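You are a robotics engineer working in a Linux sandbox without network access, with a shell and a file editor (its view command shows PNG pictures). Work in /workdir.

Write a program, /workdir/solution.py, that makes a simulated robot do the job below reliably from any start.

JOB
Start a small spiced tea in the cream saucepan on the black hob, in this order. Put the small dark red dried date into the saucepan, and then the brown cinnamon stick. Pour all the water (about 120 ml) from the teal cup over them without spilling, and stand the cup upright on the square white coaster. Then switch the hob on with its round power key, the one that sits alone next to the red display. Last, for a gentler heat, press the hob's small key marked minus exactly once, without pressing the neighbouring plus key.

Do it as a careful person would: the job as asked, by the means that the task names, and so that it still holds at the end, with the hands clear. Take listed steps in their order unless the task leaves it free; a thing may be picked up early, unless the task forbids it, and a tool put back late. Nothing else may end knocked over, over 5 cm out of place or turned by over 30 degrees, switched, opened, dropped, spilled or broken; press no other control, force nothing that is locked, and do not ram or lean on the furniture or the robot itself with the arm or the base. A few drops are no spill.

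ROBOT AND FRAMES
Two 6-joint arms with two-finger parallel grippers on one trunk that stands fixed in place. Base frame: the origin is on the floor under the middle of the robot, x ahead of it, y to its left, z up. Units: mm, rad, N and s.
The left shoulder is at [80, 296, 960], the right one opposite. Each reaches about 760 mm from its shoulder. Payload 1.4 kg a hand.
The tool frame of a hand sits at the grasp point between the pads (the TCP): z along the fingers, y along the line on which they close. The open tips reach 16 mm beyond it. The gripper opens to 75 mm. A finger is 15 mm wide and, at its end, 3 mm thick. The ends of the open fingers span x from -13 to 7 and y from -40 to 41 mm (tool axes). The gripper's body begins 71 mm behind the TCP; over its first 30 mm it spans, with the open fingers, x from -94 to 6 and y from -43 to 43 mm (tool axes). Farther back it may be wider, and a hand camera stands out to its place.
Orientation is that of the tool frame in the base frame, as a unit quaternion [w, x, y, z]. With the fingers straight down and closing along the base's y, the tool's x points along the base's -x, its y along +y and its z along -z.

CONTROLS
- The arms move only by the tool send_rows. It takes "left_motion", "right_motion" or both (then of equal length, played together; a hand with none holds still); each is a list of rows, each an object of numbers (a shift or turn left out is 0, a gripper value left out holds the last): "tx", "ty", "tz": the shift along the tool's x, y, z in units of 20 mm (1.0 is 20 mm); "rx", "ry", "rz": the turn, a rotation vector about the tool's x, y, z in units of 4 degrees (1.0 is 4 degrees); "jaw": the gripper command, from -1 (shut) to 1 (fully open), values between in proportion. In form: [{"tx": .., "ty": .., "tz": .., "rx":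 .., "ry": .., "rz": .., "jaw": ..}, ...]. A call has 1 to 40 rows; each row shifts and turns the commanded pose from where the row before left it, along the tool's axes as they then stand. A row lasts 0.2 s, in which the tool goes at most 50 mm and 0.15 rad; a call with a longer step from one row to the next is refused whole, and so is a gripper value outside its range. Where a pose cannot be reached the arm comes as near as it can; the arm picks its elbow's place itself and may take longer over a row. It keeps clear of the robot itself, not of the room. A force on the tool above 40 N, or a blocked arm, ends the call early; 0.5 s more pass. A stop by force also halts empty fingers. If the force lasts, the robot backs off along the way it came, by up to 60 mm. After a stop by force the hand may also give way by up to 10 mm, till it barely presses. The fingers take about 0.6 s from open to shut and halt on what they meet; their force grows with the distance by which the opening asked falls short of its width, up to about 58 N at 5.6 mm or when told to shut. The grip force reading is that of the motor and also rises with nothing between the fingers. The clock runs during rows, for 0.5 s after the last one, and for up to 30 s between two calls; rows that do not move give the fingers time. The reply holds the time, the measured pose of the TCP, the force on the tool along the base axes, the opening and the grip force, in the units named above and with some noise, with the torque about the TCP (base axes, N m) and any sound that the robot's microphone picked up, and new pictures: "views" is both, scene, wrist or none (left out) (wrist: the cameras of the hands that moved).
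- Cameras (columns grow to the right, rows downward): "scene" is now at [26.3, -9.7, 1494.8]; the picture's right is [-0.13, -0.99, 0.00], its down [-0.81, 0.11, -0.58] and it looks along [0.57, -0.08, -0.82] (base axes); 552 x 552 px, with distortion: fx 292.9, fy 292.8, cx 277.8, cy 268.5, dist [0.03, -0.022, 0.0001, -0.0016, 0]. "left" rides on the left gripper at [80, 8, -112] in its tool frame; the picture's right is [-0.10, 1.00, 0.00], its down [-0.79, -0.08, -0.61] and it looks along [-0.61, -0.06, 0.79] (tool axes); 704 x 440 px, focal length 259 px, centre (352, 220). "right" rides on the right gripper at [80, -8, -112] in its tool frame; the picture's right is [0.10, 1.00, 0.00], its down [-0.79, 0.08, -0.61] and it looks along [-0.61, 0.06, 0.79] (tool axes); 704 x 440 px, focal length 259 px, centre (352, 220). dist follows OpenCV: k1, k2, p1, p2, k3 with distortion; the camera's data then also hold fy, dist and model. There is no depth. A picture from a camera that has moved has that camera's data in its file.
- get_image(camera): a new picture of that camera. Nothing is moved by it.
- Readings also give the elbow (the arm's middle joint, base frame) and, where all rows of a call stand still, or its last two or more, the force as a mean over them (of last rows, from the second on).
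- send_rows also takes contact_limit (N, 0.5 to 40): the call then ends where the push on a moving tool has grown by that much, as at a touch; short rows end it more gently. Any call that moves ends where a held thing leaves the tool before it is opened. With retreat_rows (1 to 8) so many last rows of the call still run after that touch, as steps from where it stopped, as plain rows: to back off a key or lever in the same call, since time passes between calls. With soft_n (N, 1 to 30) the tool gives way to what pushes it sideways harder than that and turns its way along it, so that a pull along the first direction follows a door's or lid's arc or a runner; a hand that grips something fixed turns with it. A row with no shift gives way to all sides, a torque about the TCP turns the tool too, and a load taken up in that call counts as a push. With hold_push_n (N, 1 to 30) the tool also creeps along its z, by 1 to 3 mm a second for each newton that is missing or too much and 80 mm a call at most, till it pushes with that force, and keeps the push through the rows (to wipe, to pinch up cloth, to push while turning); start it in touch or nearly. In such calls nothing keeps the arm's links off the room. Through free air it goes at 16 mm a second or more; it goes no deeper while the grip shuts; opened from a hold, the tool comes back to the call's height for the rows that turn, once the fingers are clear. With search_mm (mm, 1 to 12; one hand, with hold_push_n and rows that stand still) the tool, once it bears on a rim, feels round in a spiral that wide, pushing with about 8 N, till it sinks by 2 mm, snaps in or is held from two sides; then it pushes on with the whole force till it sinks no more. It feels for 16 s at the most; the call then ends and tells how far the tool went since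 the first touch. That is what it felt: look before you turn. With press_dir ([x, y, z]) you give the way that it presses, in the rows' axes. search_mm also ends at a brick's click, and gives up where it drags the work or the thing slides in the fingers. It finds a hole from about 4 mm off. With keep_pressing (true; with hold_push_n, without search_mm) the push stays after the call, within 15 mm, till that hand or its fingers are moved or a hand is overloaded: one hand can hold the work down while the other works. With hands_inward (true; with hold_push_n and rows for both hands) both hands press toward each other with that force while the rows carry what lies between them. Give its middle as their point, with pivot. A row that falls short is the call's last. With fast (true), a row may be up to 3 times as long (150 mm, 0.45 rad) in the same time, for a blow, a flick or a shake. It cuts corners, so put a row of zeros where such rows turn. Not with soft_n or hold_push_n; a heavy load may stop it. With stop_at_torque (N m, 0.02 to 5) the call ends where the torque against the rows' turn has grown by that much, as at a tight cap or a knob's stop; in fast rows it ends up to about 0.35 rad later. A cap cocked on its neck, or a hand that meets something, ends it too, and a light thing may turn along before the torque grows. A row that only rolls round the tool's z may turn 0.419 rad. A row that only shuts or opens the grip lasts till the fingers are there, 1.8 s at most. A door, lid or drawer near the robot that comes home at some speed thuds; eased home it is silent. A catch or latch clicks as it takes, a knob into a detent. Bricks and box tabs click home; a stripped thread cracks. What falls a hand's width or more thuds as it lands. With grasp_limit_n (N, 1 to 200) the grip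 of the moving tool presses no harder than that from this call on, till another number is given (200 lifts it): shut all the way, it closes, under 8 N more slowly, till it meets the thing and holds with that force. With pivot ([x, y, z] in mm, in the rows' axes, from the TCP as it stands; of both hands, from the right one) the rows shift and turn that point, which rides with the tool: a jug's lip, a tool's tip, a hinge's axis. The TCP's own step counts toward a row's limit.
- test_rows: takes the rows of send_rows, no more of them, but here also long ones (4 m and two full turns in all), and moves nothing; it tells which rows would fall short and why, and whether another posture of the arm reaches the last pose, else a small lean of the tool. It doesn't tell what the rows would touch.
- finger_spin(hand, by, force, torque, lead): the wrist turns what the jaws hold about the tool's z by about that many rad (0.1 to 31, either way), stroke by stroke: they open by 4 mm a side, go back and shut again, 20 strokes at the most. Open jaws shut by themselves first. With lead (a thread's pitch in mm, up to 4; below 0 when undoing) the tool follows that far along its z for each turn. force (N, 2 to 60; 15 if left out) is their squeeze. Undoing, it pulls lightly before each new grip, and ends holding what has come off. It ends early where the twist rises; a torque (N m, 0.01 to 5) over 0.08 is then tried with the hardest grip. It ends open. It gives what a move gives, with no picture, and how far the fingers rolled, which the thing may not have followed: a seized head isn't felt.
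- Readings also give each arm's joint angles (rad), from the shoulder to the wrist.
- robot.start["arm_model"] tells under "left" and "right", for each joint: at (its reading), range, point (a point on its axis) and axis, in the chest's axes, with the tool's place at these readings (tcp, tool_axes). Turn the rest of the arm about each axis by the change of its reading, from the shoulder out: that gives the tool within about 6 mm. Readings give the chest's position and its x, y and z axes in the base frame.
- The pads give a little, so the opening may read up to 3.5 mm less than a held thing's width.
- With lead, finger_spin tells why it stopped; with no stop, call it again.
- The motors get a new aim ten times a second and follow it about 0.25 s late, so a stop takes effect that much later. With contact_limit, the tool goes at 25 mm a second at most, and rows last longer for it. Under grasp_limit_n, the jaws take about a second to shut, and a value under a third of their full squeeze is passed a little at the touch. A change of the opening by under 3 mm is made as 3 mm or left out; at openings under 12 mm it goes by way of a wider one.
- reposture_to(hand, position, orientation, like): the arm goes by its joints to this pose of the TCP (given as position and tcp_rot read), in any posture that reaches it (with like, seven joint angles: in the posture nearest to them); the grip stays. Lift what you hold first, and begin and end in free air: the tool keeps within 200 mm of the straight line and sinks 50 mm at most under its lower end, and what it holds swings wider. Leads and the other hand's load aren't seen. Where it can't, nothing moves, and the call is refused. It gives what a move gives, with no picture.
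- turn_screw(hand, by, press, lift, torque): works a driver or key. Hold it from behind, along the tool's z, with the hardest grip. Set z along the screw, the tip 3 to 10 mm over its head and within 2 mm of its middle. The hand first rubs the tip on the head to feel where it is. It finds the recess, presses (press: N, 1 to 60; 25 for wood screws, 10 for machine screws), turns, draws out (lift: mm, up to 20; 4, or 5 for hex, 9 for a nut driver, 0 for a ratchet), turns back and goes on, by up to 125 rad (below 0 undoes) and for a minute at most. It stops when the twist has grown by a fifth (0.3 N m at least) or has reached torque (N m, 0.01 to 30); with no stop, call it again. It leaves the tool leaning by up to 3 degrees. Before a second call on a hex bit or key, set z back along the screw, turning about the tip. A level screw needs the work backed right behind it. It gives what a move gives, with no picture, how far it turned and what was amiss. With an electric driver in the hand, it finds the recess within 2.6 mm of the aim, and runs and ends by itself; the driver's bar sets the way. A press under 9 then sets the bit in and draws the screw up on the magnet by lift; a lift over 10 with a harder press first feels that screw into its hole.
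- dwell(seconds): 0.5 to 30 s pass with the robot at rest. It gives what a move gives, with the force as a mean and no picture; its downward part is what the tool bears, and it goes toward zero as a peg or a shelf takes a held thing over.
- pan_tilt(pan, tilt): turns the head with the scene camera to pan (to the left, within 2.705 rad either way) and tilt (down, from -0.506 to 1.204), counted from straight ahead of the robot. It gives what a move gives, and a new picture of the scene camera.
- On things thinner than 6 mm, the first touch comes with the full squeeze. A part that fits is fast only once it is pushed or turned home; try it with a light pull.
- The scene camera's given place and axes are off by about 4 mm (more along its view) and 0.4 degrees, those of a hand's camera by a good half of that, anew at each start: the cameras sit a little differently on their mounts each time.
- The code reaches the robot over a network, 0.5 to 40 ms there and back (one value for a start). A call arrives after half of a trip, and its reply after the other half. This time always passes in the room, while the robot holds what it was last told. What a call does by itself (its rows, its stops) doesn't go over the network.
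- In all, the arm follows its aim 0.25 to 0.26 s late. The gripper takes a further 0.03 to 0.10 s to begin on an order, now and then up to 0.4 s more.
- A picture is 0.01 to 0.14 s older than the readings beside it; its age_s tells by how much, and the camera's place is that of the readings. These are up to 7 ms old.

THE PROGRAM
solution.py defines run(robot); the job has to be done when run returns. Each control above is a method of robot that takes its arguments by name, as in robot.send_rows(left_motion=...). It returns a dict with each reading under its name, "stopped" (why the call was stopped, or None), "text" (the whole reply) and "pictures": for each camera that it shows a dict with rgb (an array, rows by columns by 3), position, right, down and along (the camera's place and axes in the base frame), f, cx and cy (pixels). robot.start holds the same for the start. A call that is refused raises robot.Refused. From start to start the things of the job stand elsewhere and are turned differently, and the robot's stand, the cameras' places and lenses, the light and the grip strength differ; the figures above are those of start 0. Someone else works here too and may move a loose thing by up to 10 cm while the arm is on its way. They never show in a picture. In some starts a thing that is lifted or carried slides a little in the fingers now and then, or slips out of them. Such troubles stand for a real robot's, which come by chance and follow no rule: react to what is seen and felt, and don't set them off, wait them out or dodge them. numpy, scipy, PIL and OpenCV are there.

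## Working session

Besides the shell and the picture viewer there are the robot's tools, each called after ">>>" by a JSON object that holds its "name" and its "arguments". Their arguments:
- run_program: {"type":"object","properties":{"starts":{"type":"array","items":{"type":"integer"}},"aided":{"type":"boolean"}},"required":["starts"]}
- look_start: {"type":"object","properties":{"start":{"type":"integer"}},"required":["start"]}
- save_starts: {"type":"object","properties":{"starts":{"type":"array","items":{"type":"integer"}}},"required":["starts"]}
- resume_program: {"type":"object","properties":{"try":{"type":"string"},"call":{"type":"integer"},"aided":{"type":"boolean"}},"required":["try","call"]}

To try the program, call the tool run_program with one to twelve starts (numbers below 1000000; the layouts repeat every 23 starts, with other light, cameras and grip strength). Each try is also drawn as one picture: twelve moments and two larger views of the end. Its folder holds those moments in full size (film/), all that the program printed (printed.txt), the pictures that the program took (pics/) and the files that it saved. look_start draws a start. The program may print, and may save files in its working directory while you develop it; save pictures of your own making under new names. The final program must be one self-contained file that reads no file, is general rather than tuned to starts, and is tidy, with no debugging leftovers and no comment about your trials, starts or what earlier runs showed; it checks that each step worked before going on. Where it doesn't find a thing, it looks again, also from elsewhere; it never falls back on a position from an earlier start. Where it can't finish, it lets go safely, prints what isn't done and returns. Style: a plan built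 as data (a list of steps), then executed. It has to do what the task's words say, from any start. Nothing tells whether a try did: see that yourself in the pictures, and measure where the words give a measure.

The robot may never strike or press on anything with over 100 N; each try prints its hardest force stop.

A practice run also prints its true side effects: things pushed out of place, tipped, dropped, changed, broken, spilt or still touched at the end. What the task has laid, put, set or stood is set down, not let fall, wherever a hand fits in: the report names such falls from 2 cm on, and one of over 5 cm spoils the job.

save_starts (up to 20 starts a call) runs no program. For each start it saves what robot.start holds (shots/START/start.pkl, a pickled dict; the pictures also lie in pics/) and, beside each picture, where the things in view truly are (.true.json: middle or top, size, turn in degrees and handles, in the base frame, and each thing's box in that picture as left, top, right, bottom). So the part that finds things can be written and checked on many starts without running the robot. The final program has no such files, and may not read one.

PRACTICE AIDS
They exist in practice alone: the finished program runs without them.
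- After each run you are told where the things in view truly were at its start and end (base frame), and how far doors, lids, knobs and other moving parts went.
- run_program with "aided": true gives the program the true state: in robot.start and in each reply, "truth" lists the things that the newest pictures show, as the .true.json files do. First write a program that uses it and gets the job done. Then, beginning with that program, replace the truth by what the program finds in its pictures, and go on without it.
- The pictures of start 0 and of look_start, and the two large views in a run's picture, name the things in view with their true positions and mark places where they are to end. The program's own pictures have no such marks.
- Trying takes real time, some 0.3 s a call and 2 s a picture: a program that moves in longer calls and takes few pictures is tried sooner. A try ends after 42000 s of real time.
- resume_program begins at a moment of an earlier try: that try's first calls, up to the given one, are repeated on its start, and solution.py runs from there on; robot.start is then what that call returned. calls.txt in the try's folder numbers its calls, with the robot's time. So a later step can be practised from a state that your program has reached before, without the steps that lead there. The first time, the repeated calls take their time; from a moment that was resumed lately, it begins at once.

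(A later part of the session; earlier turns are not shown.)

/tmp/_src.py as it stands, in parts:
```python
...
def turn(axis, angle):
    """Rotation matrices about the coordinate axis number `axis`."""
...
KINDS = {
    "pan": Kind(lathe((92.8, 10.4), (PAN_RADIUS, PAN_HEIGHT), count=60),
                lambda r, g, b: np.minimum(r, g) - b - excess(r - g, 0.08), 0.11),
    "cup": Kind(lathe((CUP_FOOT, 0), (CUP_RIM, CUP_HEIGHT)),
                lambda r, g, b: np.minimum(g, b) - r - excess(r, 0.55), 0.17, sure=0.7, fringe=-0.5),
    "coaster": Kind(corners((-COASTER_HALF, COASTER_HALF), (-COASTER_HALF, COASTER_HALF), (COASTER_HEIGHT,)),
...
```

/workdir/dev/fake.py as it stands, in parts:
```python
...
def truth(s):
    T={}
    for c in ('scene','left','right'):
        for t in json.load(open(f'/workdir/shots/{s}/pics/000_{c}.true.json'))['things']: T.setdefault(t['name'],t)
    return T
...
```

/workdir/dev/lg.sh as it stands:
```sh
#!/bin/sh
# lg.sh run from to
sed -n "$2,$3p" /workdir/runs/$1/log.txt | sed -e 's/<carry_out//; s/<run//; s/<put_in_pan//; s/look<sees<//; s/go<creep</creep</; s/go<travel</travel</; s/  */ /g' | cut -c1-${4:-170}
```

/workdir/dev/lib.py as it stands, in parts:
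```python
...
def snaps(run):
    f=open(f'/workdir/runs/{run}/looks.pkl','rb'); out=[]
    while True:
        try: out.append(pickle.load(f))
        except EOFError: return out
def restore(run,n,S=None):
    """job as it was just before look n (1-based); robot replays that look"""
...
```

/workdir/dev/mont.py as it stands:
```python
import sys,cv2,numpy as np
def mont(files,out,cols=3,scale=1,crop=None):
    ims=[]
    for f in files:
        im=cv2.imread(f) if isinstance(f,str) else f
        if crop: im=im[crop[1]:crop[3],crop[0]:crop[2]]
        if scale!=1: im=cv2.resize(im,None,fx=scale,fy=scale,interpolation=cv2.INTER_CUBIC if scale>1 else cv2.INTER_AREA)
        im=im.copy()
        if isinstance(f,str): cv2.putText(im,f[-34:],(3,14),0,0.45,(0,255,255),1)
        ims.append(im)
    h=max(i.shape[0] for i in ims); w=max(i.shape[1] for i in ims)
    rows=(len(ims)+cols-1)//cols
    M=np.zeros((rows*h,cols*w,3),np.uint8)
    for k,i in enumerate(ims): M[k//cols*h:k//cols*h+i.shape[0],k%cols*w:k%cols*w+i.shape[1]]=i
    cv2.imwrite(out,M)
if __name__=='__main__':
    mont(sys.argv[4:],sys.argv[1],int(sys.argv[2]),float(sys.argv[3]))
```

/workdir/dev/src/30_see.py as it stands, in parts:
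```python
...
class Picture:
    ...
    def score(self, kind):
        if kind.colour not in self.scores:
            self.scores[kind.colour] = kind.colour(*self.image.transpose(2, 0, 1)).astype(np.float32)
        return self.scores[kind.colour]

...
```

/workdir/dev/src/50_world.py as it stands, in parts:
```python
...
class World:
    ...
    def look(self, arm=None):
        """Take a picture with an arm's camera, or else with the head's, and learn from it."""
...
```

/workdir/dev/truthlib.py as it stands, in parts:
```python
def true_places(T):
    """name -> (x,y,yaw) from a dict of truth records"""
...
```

```bash
cd /workdir; for s in 2 6 10 1 17 22; do echo "== $s"; grep "search best" runs/014_start$s/log.txt | sed -e 's/  */ /g; s/search best<//; s/<close_in//' | cut -c1-100 | head -13; done; dev/lg.sh 014_start2 20 90 | grep -v search | cut -c1-150
```

```text
== 2
 plan_pinch cost 0.1 [-0. 0.3 0. 0. 0.01 0. ] 0.7s
 plan_lowering cost 19.7 [-4.08 2.52 39.2 -0.26 0.82 -0.37 -0.33] 0.7s
 plan_lowering cost 20.2 [-0.53 0.79 40.32 0.5 0.9 0.16 0.11] 0.7s
 plan_pinch cost 0.8 [ 3.14 0.32 0. -0.24 -0.02 0.53] 0.7s
 plan_lowering cost 20.6 [ 9.38 7.36 40.43 -0.24 1.01 -0.24 -0.15] 0.7s
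 plan_lowering cost 20.2 [10.97 5.75 39.56 -0.45 0.98 -0.38 -0.26] 0.7s
 plan cost 530.2 [-1.45 0.59 0.72 67.95] 0.6s
 plan cost 533.2 [-1.46 0.66 0.71 67.94] 0.6s
 plan cost 545.1 [-1.45 0.76 0.75 67.33] 0.6s
 plan cost 539.8 [-1.46 0.81 0.72 68. ] 0.6s
 plan cost 542.5 [-1.46 0.79 0.72 67.98] 0.6s
 plan cost 545.3 [-1.46 0.85 0.72 68. ] 0.6s
== 6
 plan_pinch cost 3.7 [-0. 0.3 0. 0. -3.57 0. ] 0.8s
 plan_lowering cost 9.7 [ 0.02 0.1 19.47 -0.6 0.6 -0.34 -0.46] 0.7s
 plan_lowering cost 10.5 [12.76 4.12 20.22 -0.35 0.67 -0.38 -0.43] 0.7s
 plan_pinch cost 0.8 [-0. 0.29 0. -0.03 0.03 0.69] 0.8s
 plan_lowering cost 11.9 [-15.19 -27.66 21.82 0.58 0.55 0.35 -0.16] 0.7s
 plan_lowering cost 11.9 [-26.33 -7.41 22.12 0.31 0.55 0.18 -0.09] 0.7s
 plan cost 400.2 [ 0.79 1.1 0.83 54.78] 0.7s
 plan cost 400.0 [ 0.79 1.1 0.84 54.98] 0.7s
 plan cost 400.0 [ 0.78 1.1 0.84 55.01] 0.7s
 plan cost 400.0 [ 0.78 1.1 0.84 55.07] 0.7s
 plan cost 400.0 [ 0.79 1.1 0.84 55.01] 0.7s
 plan cost 400.0 [ 0.79 1.1 0.84 54.92] 0.7s
== 10
 plan_pinch cost 0.0 [ 0. 0.3 -0. 0. 0.01 0. ] 0.8s
 plan_lowering cost 8.9 [ 0.05 0.07 17.82 0.49 0.59 0.36 0.49] 0.7s
 plan_lowering cost 10.2 [ 0.07 0.27 20.31 0.58 0.59 0.37 0.49] 0.7s
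 plan_pinch cost 6.2 [0. 0.31 0.24 0.3 0.07 0. ] 0.7s
 plan_lowering cost 11.4 [-19.92 4.52 21.64 0.19 0.58 0.04 -0.25] 0.7s
 plan_lowering cost 11.6 [-11.32 1.07 22.46 0.59 0.51 0.37 0.14] 0.7s
 plan_lowering cost 15.2 [ 6.51 -42.89 27.72 0.43 0.94 0.35 -0.5 ] 0.7s
 plan_lowering cost 11.5 [-22.33 9.37 21.61 -0.55 0.49 -0.3 -0.5 ] 0.7s
 plan cost 0.0 [ 1.27 0.75 0.84 55. ] 0.7s
 plan_pour cost 38.9 2.3s
 plan_standing cost 2.2 [-0.22] 0.1s
 plan_press<press cost 2.6 [0.17 0.47] 0.1s
 plan_press<press cost 0.0 [0.51 0.3 ] 0.2s
== 1
 plan_pinch cost 0.2 [-0. 0.33 0. 0. -0. 0.02] 0.7s
 plan_lowering cost 8.5 [ 0.28 0.47 17.05 -0.45 0.59 -0.33 -0.46] 0.7s
 plan_lowering cost 9.6 [ -5.04 -10.23 18.59 -0.6 0.61 -0.39 -0.49] 0.7s
 plan_pinch cost 1.0 [-0. 0.3 0.03 -0.01 0.11 0. ] 0.7s
 plan_lowering cost 10.2 [ 1.88 22.79 18.98 -0.37 0.54 -0.24 0.31] 0.7s
 plan_lowering cost 9.3 [13.01 26.63 16.79 -0.55 0.55 -0.23 0.49] 0.7s
 plan cost 1.4 [ 1.25 1.45 0.84 54.59] 0.7s
 plan_pour cost 18.9 2.3s
 plan_standing cost 7.4 [0.68] 0.2s
 plan_press<press cost 2.4 [0.18 0.46] 0.1s
 plan_press<press cost 0.0 [0.52 0.3 ] 0.2s
== 17
 plan_pinch cost 11.6 [-0.05 0.9 0.14 0. 0. 0. ] 0.8s
 plan_lowering cost 8.4 [ 0.22 0.26 16.78 0.38 0.85 0.07 0.06] 0.8s
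 plan_lowering cost 8.1 [ 0.26 -0.06 16.23 0.15 0.39 0.16 0.36] 0.8s
 plan_pinch cost 2.8 [-0. -0.38 0. 0.12 -0.04 0. ] 0.8s
 plan_lowering cost 12.9 [-30.91 41.87 22.61 -0.45 0. -0.22 0.47] 0.8s
 plan_lowering cost 12.3 [-12.68 -43.29 21.84 0.11 0. 0.32 -0.37] 0.8s
 plan cost 0.0 [-0.66 2.45 0.84 55. ] 0.7s
 plan_pour cost 14.2 2.4s
 plan_standing cost 11.9 [2.76] 0.2s
 plan_press<press cost 1.0 [-1.22 0.3 ] 0.2s
 plan_press<press cost 3.2 [-1.23 0.3 ] 0.2s
== 22
 plan_pinch cost 1.8 [ 0. 0.73 -0. 0. -0.01 0. ] 0.7s
 plan_lowering cost 8.5 [ 0.23 -0.33 16.97 -0.54 0.78 -0.39 -0.37] 0.7s
 plan_lowering cost 8.5 [ 0.2 0.19 16.97 -0.45 0.72 -0.4 -0.41] 0.7s
 plan_pinch cost 0.6 [ 0. 0.41 -0. -0.12 -0.13 0.01] 0.8s
 plan_lowering cost 12.3 [-12.31 -41.13 22.02 0.2 0.67 0.11 -0.4 ] 0.7s
 plan_lowering cost 11.4 [-2.220e+00 3.647e+01 2.050e+01 1.500e-01 6.000e-01 1.000e-02
 plan cost 0.0 [ 0.89 1.45 0.84 55. ] 0.7s
 plan_pour cost 44.2 2.2s
 plan_standing cost 6.3 [0.61] 0.2s
 plan_press<press cost 2.4 [0.17 0.46] 0.1s
 plan_press<press cost 0.0 [0.51 0.3 ] 0.2s
 32.6 l travel<close_in 9 [499 38 851] w44.2 g0 F [2 0 0] 
 at [498 40 853] off [ 0.8 1.1 -1. ] 0.3deg gap 20/90 q [ 0.53 0.95 0.94 1.02 1.4 -0.61]
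LOOK05 l close_in z+1.1 dat -1,0/-1 sti 0,-0/-0 cup? -0,-0 coa 1,1/-1 pan? -3,0 hob 0,0/-0 shift [-0.3 4.7 -1.5] 
 35.2 l creep<close_in 5 [492 33 788] w44.2 g0 F [2 0 1] 
 at [491 39 788] off [-1.2 -0.6 -0.5] 0.4deg gap 16/30 q [ 0.54 0.99 1.12 0.8 1.4 -0.6 ]
LOOK06 l close_in z-1.8 dat -2,0/-2 sti -1,-1/-0 cup? -1,-0 coa -0,1/-1 pan? -4,0 hob -0,-0/-0 shift [-0.4 1.4 -2.3] 
 37.3 l creep<pick 3 [492 32 772] w44.2 g0 F [ 2 -2 1] 
 38.2 l creep<pick 2 [494 32 769] w44.2 g0 F [-1 1 0] 
 at [492 39 766] off [ 0.6 -0.7 -0.3] 0.4deg gap 11/12 q [ 0.54 1.02 1.16 0.72 1.4 -0.61]
 39.4 l creep<pick 3 [493 33 761] w44.2 g0 F [-2 2 2] 
 at [490 40 758] off [-0.8 -0. 2.3] 0.3deg gap 10/3 q [ 0.54 1.02 1.18 0.7 1.4 -0.61]
 41.9 l grip<grasp<pick 2 {'grasp_limit_n': 14.0} [491 33 761] w19.2 g9 F [-4 2 2] 
 43.8 l go<back_off<pick 7 [500 41 856] w19.2 g9 F [ 1 -1 -3] 
 at [496 47 849] off [-1.8 2.5 -2.9] 0.5deg gap 15/92 q [ 0.52 0.95 0.94 1.03 1.39 -0.61]
LOOK07 l look<pick z-2.4 sti -1,-1/-1 cup? -1,0 coa -1,1/-1 pan? -3,0 hob? -0,-0/-0 shift [ 0.3 -0.6 2.4] date slip [0 0 0 0 0 0]
 51.2 l travel<close_in 15 [690 -1 961] w19.2 g9 F [-15 7 -2] 
 at [686 2 949] off [ 2.3 2.4 -3. ] 0.4deg gap 28/175 q [0.48 1.12 0.57 0.4 1.78 0.17]
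LOOK08 l close_in z-2.4 sti? -1,-1/-1 cup? -1,0 coa? -1,1/-1 pan? -3,0 hob? -0,-0/-0 shift [ 0.2 -0.1 1.9] date slip [0 0 0 0 0 0]
LOOK09 s sees<close_in z-3.8 sti 0,-0/-0 cup? -0,1 coa -0,2/-1 pan -3,1 hob 0,0/-0 date slip [0 0 0 0 0 0]
 54.8 l travel<close_in 3 [688 -11 923] w19.2 g9 F [-10 5 -1] 
 at [685 -4 911] off [-0.7 -2. 2.3] 0.4deg gap 37/142 q [0.5 1.19 0.56 0.38 1.85 0.24]
LOOK10 l close_in z-5.2 sti? 1,-2/-0 cup? 1,-1 coa? 1,-0/-1 pan -1,-1 hob? 2,-2/-0 shift [-0.3 -1.7 -0.1] date slip [ 2 2 0 -1 -3 -1]
 57.5 l go<creep 6 [684 -4 858] w19.2 g10 F [-14 8 1] 
 at [680 0 848] off [-0.9 0.4 -1.8] 0.3deg gap 19/94 q [0.5 1.3 0.53 0.4 1.85 0.24]
 58.8 l go<creep 4 [682 -2 837] w19.2 g10 F [-9 5 1] 
 at [677 2 827] off [-0.4 0.3 1.2] 0.1deg gap 10/78 q [0.5 1.33 0.52 0.4 1.85 0.24]
 60.0 l grip<release 2 {'grasp_limit_n': 200} [681 -2 835] w35.2 g0 F [-9 4 0] 
 61.7 l go<back_off<release 6 [686 -10 924] w35.2 g0 F [ 0 1 -1] 
 at [684 -5 912] off [-1.1 0.8 1.7] 0.3deg gap 39/146 q [0.51 1.18 0.56 0.39 1.85 0.25]
 68.1 l travel<look_at 19 [625 -6 968] w35.2 g0 F [11 -9 2] 
 at [624 -4 962] off [-0.4 4.1 2.4] 0.4deg gap 54/199 q [ 0.66 1.04 0.65 0.76 1.97 -1.57]
LOOK11 l look<look_at<look_again z-4.7 dat 2,-4/-1 sti 2,-4/-1 cup 1,-2 coa 1,-2/-1 pan -1,-3 hob? 2,-4/-0 shift [-1.2 -2.3 -3.1] 
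 78.8 l travel<rest 36 [ 160 537 1113] w35.2 g0 F [0 3 4] 
 at [ 156 539 1113] off [ 2.5 -1.5 0.8] 0.3deg gap 25/363 q [-1.19 -0.35 1.65 1.2 1.57 0.01]
 84.2 r travel<look_at 22 [ 506 -116 1079] w74.9 g0 F [-3 -1 0] 
 at [ 507 -118 1079] off [-0.9 -3.2 0.4] 0.7deg gap 199/305 q [0.16 0.62 0.78 1.24 1.01 0.59]
LOOK12 r look<look_at<calibrate z-3.5 dat 1,0/2 sti? 2,-2/-1 cup 2,-1 coa? 2,-0/-1 pan -0,-1 hob 3,-2/-0 shift [ 2.3 0. 13.6] 
 89.5 r travel<look_at 17 [ 495 -141 1037] w74.9 g0 F [1 1 1] 
 at [ 500 -141 1047] off [ 1.3 -0.8 -3.2] 0.9deg gap 150/273 q [ 0.57 0.63 0.87 1.27 2.1 -0.61]
LOOK13 r look<look_at<calibrate z-0.7 dat 3,7/4 sti 4,4/1 cup? 4,6 coa 3,5/-0 pan 2,5 hob 5,5/0 shift [-1.3 10.6 -6. ] 
 91.7 r grip<pick 2 {'grasp_limit_n': 200} [ 496 -141 1036] w34.2 g0 F [2 2 1] 
 95.1 r travel<close_in 11 [450 -21 840] w34.2 g0 F [-8 -6 -1] 
 at [453 -12 847] off [ 2.1 -0.7 3. ] 0.3deg gap 65/92 q [ 0.61 0.89 1.06 1.08 1.27 -1.21]
LOOK14 r close_in z+0.2 dat? 5,8/4 sti 6,5/0 cup 5,7 coa 4,5/-0 pan? 4,7 hob? 7,7/0 shift [ 1.5 2.3 -3.1] 
 97.7 r creep<close_in 5 [446 -11 782] w34.2 g0 F [-2 -1 1] 
 at [451 1 788] off [-0.1 1.9 0.9] 0.2deg gap 22/31 q [ 0.64 0.98 1.13 0.91 1.28 -1.18]
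LOOK15 r close_in z+1.1 dat? 6,10/4 sti 8,6/1 cup 6,8 coa 6,6/-0 pan? 5,8 hob? 8,8/1 shift [ 0.8 1.2 -2.1] 
 99.8 r creep<pick 3 [447 -10 766] w34.2 g0 F [-1 -1 1] 
 at [453 3 771] off [ 0.7 -0.5 1.7] 0.2deg gap 11/13 q [ 0.64 1.02 1.12 0.88 1.28 -1.18]
 100.9 r creep<pick 3 [446 -10 756] w34.2 g1 F [-3 -3 4] 
 at [451 5 760] off [-0.1 -0.7 2. ] 0.2deg gap 11/3 q [ 0.64 1.04 1.13 0.85 1.28 -1.18]
 103.7 r grip<grasp<pick 2 {'grasp_limit_n': 14.0} [443 -11 756] w10.9 g20 F [ 1 -1 4] 
 105.4 r go<back_off<pick 6 [454 -28 844] w10.9 g19 F [ 8 4 -1] 
 at [458 -11 844] off [ 3.1 -1.8 0.3] 0.3deg gap 54/85 q [ 0.61 0.91 1.03 1.09 1.27 -1.21]
LOOK16 r look<pick z+0.5 dat? 6,10/4 cup 6,8 coa 6,6/-0 pan? 5,8 hob? 9,8/1 shift [-1.5 1.1 0.3] stick slip [-1 2 -1 0 0 1]
 113.0 r travel<close_in 17 [709 -4 937] w10.9 g19 F [2 0 2] 
 at [707 18 964] off [0.5 5.8 5.7] 0.8deg gap 50/164 q [ 0.45 1.12 0.63 0.17 1.52 -0.03]
LOOK17 r close_in z+0.5 dat? 6,10/4 cup? 6,8 coa? 6,6/-0 pan? 5,8 hob? 8,8/1 shift [-0.8 -0.3 -3.8] stick slip [-1 2 0 0 0 1]
```

```bash
cd /workdir/dev; cat > /tmp/t.py <<'E'
import sys; sys.path.insert(0,'/workdir/dev')
from lib import *
for run in ('014_start6','014_start2'):
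    S=snaps(run); job=restore(run,len(S),S); w=job.world
    print(run,{n:(w.est[n].round(1).tolist(),h) for n,h in w.heights.items()})
    print({n:p.round(1).tolist() for n,p in true_places(job.truth).items()})
E
python3 /tmp/t.py; cd ..; grep LOOK runs/014_start6/log.txt | cut -c1-150 | head -32; python3 dev/mont.py view/m.jpg 2 1.2 runs/014_start6/v02.jpg runs/014_start2/v02.jpg
```

```text
014_start6 {'hob': ([662.7, -28.3, 5.5], 0.0), 'cup': ([487.8, 205.6, 0.8], 0.0), 'date': ([674.8, 36.5, -0.1], 52.0), 'stick': ([625.8, 27.1, -0.1], 52.0), 'jug': ([535.6, 200.5, -0.2], 0.0), 'pan': ([653.1, 34.9, 0.3], 48.0), 'kettle': ([397.5, 374.4, 4.0], 0.0), 'coaster': ([312.3, 117.3, 0.3], 0.0)}
{'date': [677.0, 36.0, -0.3], 'stick': [628.0, 27.0, 3.1], 'cup': [491.0, 209.0, 3.1], 'coaster': [314.0, 120.0, -1.3], 'pan': [657.6, 34.9, -0.4], 'jug': [614.5, 318.5, -0.8], 'hob': [664.7, -28.7, -0.8]}
014_start2 {'hob': ([710.1, -54.6, 5.5], 0.0), 'pan': ([700.5, 9.1, 0.4], 48.0), 'cup': ([597.8, 170.0, 0.6], 0.0), 'coaster': ([378.6, 73.8, 0.4], 0.0), 'date': ([717.3, 8.0, -0.0], 52.0), 'kettle': ([439.1, 354.0, 4.1], 0.0), 'jug': ([576.9, 148.4, 0.8], 0.0), 'stick': ([686.5, 16.2, 0.5], 52.0)}
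{'date': [707.0, -1.0, -0.1], 'stick': [680.0, 10.0, 1.4], 'cup': [590.0, 161.0, -1.9], 'coaster': [371.0, 67.0, 2.0], 'pan': [693.7, 2.3, -0.5], 'hob': [699.7, -63.7, -0.8]}
LOOK01 s survey<carry_out<run z+5.6 dat -0,-6/1 stick:NONE cup -2,-9 coaster:NONE pan:NONE hob -1,-4/0  
LOOK02 s find<survey<carry_out z-0.1 dat 1,-4/0 sti 1,-4/1 cup 1,-6 coaster:NONE pan:NONE hob 1,-3/0  
LOOK03 s find<survey<carry_out z+1.0 dat -2,-3/0 sti -2,-3/1 cup -2,-5 coaster:NONE pan -6,-5 hob -2,-2/0  
LOOK04 s find<survey<carry_out z-2.5 dat -0,-3/1 sti 1,-3/2 cup 0,-4 coaster:NONE pan -3,-4 hob 1,-3/0  
LOOK05 l look<look_at<calibrate z-2.3 dat? -1,-2/1 sti? 0,-3/2 cup? -0,-4 coaster:NONE pan -3,-3 hob -0,-2/0 shift [ 1.7  2.  -5.4] 
LOOK06 l look<look_at<calibrate z-2.6 dat? -1,-2/1 sti? -0,-3/2 cup? -0,-4 coaster:NONE pan -3,-3 hob -0,-2/0 shift [ 1.7  2.2 -2.5] 
LOOK07 l look<look_at<find z-1.5 dat? -1,-3/1 sti -1,-4/0 cup -1,-4 coaster:NONE pan -3,-3 hob -0,-2/0 shift [0.2 0.5 0.4] 
LOOK08 l look<look_at<find z-3.3 dat -1,-2/1 sti -1,-4/0 cup? -1,-4 coa 1,-3/-0 pan -3,-2 hob -1,-2/0 shift [0.  0.8 0.5] 
LOOK09 s survey<carry_out<run z-3.5 dat -1,-2/1 sti -1,-4/1 cup? -1,-3 coa? 1,-3/-0 pan? -3,-2 hob -0,-2/0  
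LOOK10 l look<sees<close_in z-7.3 dat -1,-2/1 sti -0,-3/-0 cup? -1,-2 coa? 0,-2/0 pan -2,-1 hob? 0,-1/0 shift [ 1.4  5.5 -1.8] 
LOOK11 l look<sees<close_in z-5.9 dat -2,-2/1 sti -0,-3/0 cup? -1,-2 coa? -0,-2/0 pan -3,-0 hob? -0,-0/0 shift [-0.3  1.5 -1.8] 
LOOK12 l look<pick<put_in_pan z-7.5 sti 0,-3/-0 cup? -1,-2 coa? -0,-2/0 pan -2,-0 hob? 0,-0/0 shift [ 0.7  1.9 -0.3]  date slip [ 0 -1 -1  0 -4  0]
LOOK13 l look<sees<close_in z-6.5 sti? -0,-2/-0 cup? -1,-1 coa? -1,-2/0 pan -3,1 hob -0,1/1 shift [-0.6 -1.8  3. ]  date slip [ 0 -1 -1  0 -5  0]
LOOK14 l look<sees<close_in z-7.9 sti? 1,-2/-0 cup? -1,-1 coa? -1,-2/0 pan -2,1 hob? 1,0/1 shift [-0.9 -0.1 -0.7]  date slip [  1   0  -4   0 -12  -1]
LOOK15 l look<look_at<look_again z-7.6 dat 0,2/3 sti? 1,-2/-0 cup? -0,-1 coa? -0,-2/0 pan -1,0 hob? 1,0/0 shift [-1.2 -1.6  1.6] 
LOOK16 l look<sees<close_in z-5.8 dat? -1,2/4 sti 1,-2/1 cup 0,-2 coa -0,-3/0 pan -2,-1 hob 0,-1/0 shift [ 2.3 -1.4 -0. ] 
LOOK17 l look<sees<close_in z-4.6 dat? -1,1/4 sti 1,-2/1 cup -1,-2 coa? -1,-3/0 pan -2,-1 hob -0,-1/0 shift [ 1.7 -0.9  1.9] 
LOOK18 l look<pick<put_in_pan z-3.6 dat? -2,1/4 cup -1,-3 coa -1,-4/0 pan -3,-1 hob -0,-1/0 shift [-0.4 -0.2  0.2]  stick slip [ 1  1  1  0 -1  0]
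LOOK19 l look<sees<close_in z-3.7 dat -2,1/8 cup? -1,-3 coa? -1,-4/0 pan -3,-1 hob? -0,-1/0 shift [-1.  -0.2  1.4]  stick slip [ 0  1  1  0 -1  1]
LOOK20 l look<sees<close_in z-3.4 dat -1,1/7 cup? -2,-2 coa? -2,-3/0 pan -3,-0 hob -1,0/1 shift [-1.8  0.7 -4.2]  stick slip [ 0  0  2  0 -1  0]
LOOK21 l look<look_at<look_again z-3.7 dat -1,0/6 sti 1,-1/1 cup? -2,-2 coa? -2,-3/0 pan -3,0 hob? -1,0/1 shift [ 0.8  1.3 -0.4] 
LOOK22 s take_stock<carry_out<run z-3.6 dat? -1,0/6 sti? 1,-1/1 cup? -2,-2 coa? -2,-3/0 pan? -3,0 hob -1,0/1  
LOOK23 l look<look_at<calibrate z-2.5 dat -1,0/7 sti 0,-1/2 cup -2,-3 coa? -2,-3/0 pan -4,-0 hob -1,0/0 shift [-1.7 -1.5  1.3] 
LOOK24 l look<look_at<calibrate z-2.7 dat -1,0/8 sti 0,-0/1 cup? -2,-2 coa? -2,-3/0 pan -4,0 hob -1,0/1 shift [ 1.8  0.2 -2.1] 
LOOK25 s take_stock<carry_out<run z-2.4 dat? -2,0/8 sti -0,-0/1 cup? -2,-2 coa -2,-3/0 pan -4,0 hob -1,0/0  
LOOK26 l look<look_at<calibrate z-1.5 dat -2,0/8 sti -1,-0/1 cup -3,-3 coa? -2,-3/0 pan -4,0 hob -1,0/0 shift [-0.9 -0.   1. ] 
LOOK27 l look<look_at<calibrate z-1.6 dat -2,0/8 sti -1,-0/1 cup? -3,-3 coa? -2,-3/0 pan -4,0 hob -1,0/0 shift [ 1.5 -0.5  0.7] 
LOOK28 s take_stock<carry_out<run z-1.5 dat? -2,0/8 sti? -1,-0/1 cup? -3,-3 coa? -2,-3/0 pan -4,0 hob -2,0/0  
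LOOK29 l look<look_at<calibrate z-0.7 dat -2,-0/8 sti -2,-0/1 cup -3,-3 coa? -2,-3/0 pan -4,-0 hob -2,0/0 shift [-1.2 -0.1  0.4] 
LOOK30 l look<look_at<calibrate z-0.9 dat -2,0/8 sti -2,-0/0 cup? -3,-3 coa? -2,-3/0 pan -4,0 hob -2,0/0 shift [ 1.5  0.2 -0.8] 
LOOK31 s take_stock<carry_out<run z-0.7 dat? -2,0/8 sti? -2,-0/0 cup? -3,-3 coa -2,-3/0 pan -4,-0 hob -2,0/0  
LOOK32 l look<look_at<calibrate z-0.4 dat -2,-0/8 sti -2,-0/1 cup -3,-3 coa? -2,-3/0 pan -4,-0 hob -2,0/0 shift [-0.2  0.9  1.2] 
```

View /workdir/view/m.jpg

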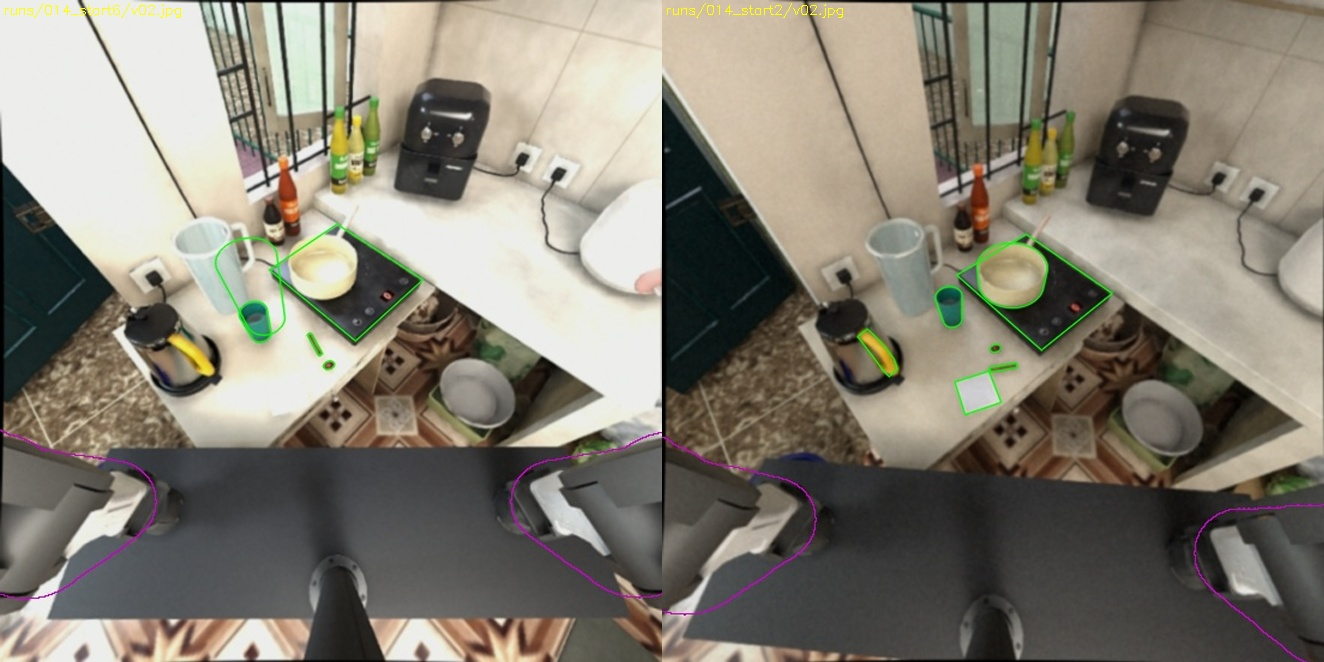

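```bash
cd /workdir/dev; cat > /tmp/t.py <<'E'
import sys; sys.path.insert(0,'/workdir/dev')
from lib import *
out=[]
for run,n in (('014_start6',2),('014_start2',2),('014_start1',2),('014_start17',2),('014_start22',2)):
    S=snaps(run); job=restore(run,n,S); w=job.world; v=w.look(job.arm); p=v.picture
    im=np.clip(p.image*[170,160,142],0,255).astype(np.uint8)[100:380,100:380,::-1]
    r,g,b=p.image.transpose(2,0,1)
    sc=np.clip((p.score(KINDS['jug'])[100:380,100:380]-.07)*1200+128,0,255).astype(np.uint8)
    out.append(np.vstack([im,np.dstack([sc]*3)]))
cv2.imwrite('/workdir/view/m.jpg',np.hstack(out))
from fake import truth
for s in range(23):
    T=truth(s); P=true_places(T); print(s,*[(n,(turn(2,-P['hob'][2])[:2,:2]@(P[n][:2]-P['hob'][:2])).round().tolist()) for n in('jug','kettle','pan') if n in P and 'hob' in P])
E
python3 /tmp/t.py
```

```text
0 ('jug', [-281.0, 210.0]) ('kettle', [-485.0, 100.0]) ('pan', [-50.0, 40.0])
1 ('jug', [-281.0, 210.0]) ('kettle', [-485.0, 100.0]) ('pan', [-50.0, 40.0])
2 ('kettle', [-485.0, 100.0]) ('pan', [-50.0, 40.0])
3 ('jug', [-281.0, 210.0]) ('kettle', [-485.0, 100.0]) ('pan', [-50.0, 40.0])
4 ('jug', [-280.0, 211.0]) ('kettle', [-485.0, 100.0]) ('pan', [-50.0, 40.0])
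5 ('kettle', [-485.0, 100.0]) ('pan', [-50.0, 40.0])
6 ('jug', [-281.0, 210.0]) ('kettle', [-485.0, 100.0]) ('pan', [-50.0, 40.0])
7 ('jug', [-281.0, 210.0]) ('kettle', [-485.0, 100.0]) ('pan', [-50.0, 40.0])
8 ('jug', [-280.0, 209.0]) ('kettle', [-485.0, 100.0]) ('pan', [-50.0, 40.0])
9 ('jug', [-281.0, 210.0]) ('kettle', [-485.0, 100.0]) ('pan', [-50.0, 40.0])
10 ('jug', [-281.0, 210.0]) ('kettle', [-485.0, 100.0]) ('pan', [-50.0, 40.0])
11 ('jug', [-280.0, 211.0]) ('kettle', [-485.0, 100.0]) ('pan', [-50.0, 40.0])
12 ('jug', [-281.0, 210.0]) ('kettle', [-485.0, 100.0]) ('pan', [-50.0, 40.0])
13 ('jug', [-281.0, 210.0]) ('kettle', [-485.0, 100.0]) ('pan', [-50.0, 40.0])
14 ('jug', [-281.0, 210.0]) ('kettle', [-485.0, 100.0]) ('pan', [-50.0, 40.0])
15 ('kettle', [-485.0, 100.0]) ('pan', [-50.0, 40.0])
16 ('kettle', [-485.0, 100.0]) ('pan', [-50.0, 40.0])
17 ('jug', [-280.0, 210.0]) ('kettle', [-485.0, 100.0]) ('pan', [-50.0, 40.0])
18 ('jug', [-281.0, 210.0]) ('kettle', [-485.0, 100.0]) ('pan', [-50.0, 40.0])
19 ('kettle', [-485.0, 100.0]) ('pan', [-50.0, 40.0])
20 ('kettle', [-485.0, 100.0]) ('pan', [-50.0, 40.0])
21 ('jug', [-281.0, 210.0]) ('kettle', [-485.0, 100.0]) ('pan', [-50.0, 40.0])
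22 ('jug', [-281.0, 210.0]) ('kettle', [-485.0, 100.0]) ('pan', [-50.0, 40.0])
```

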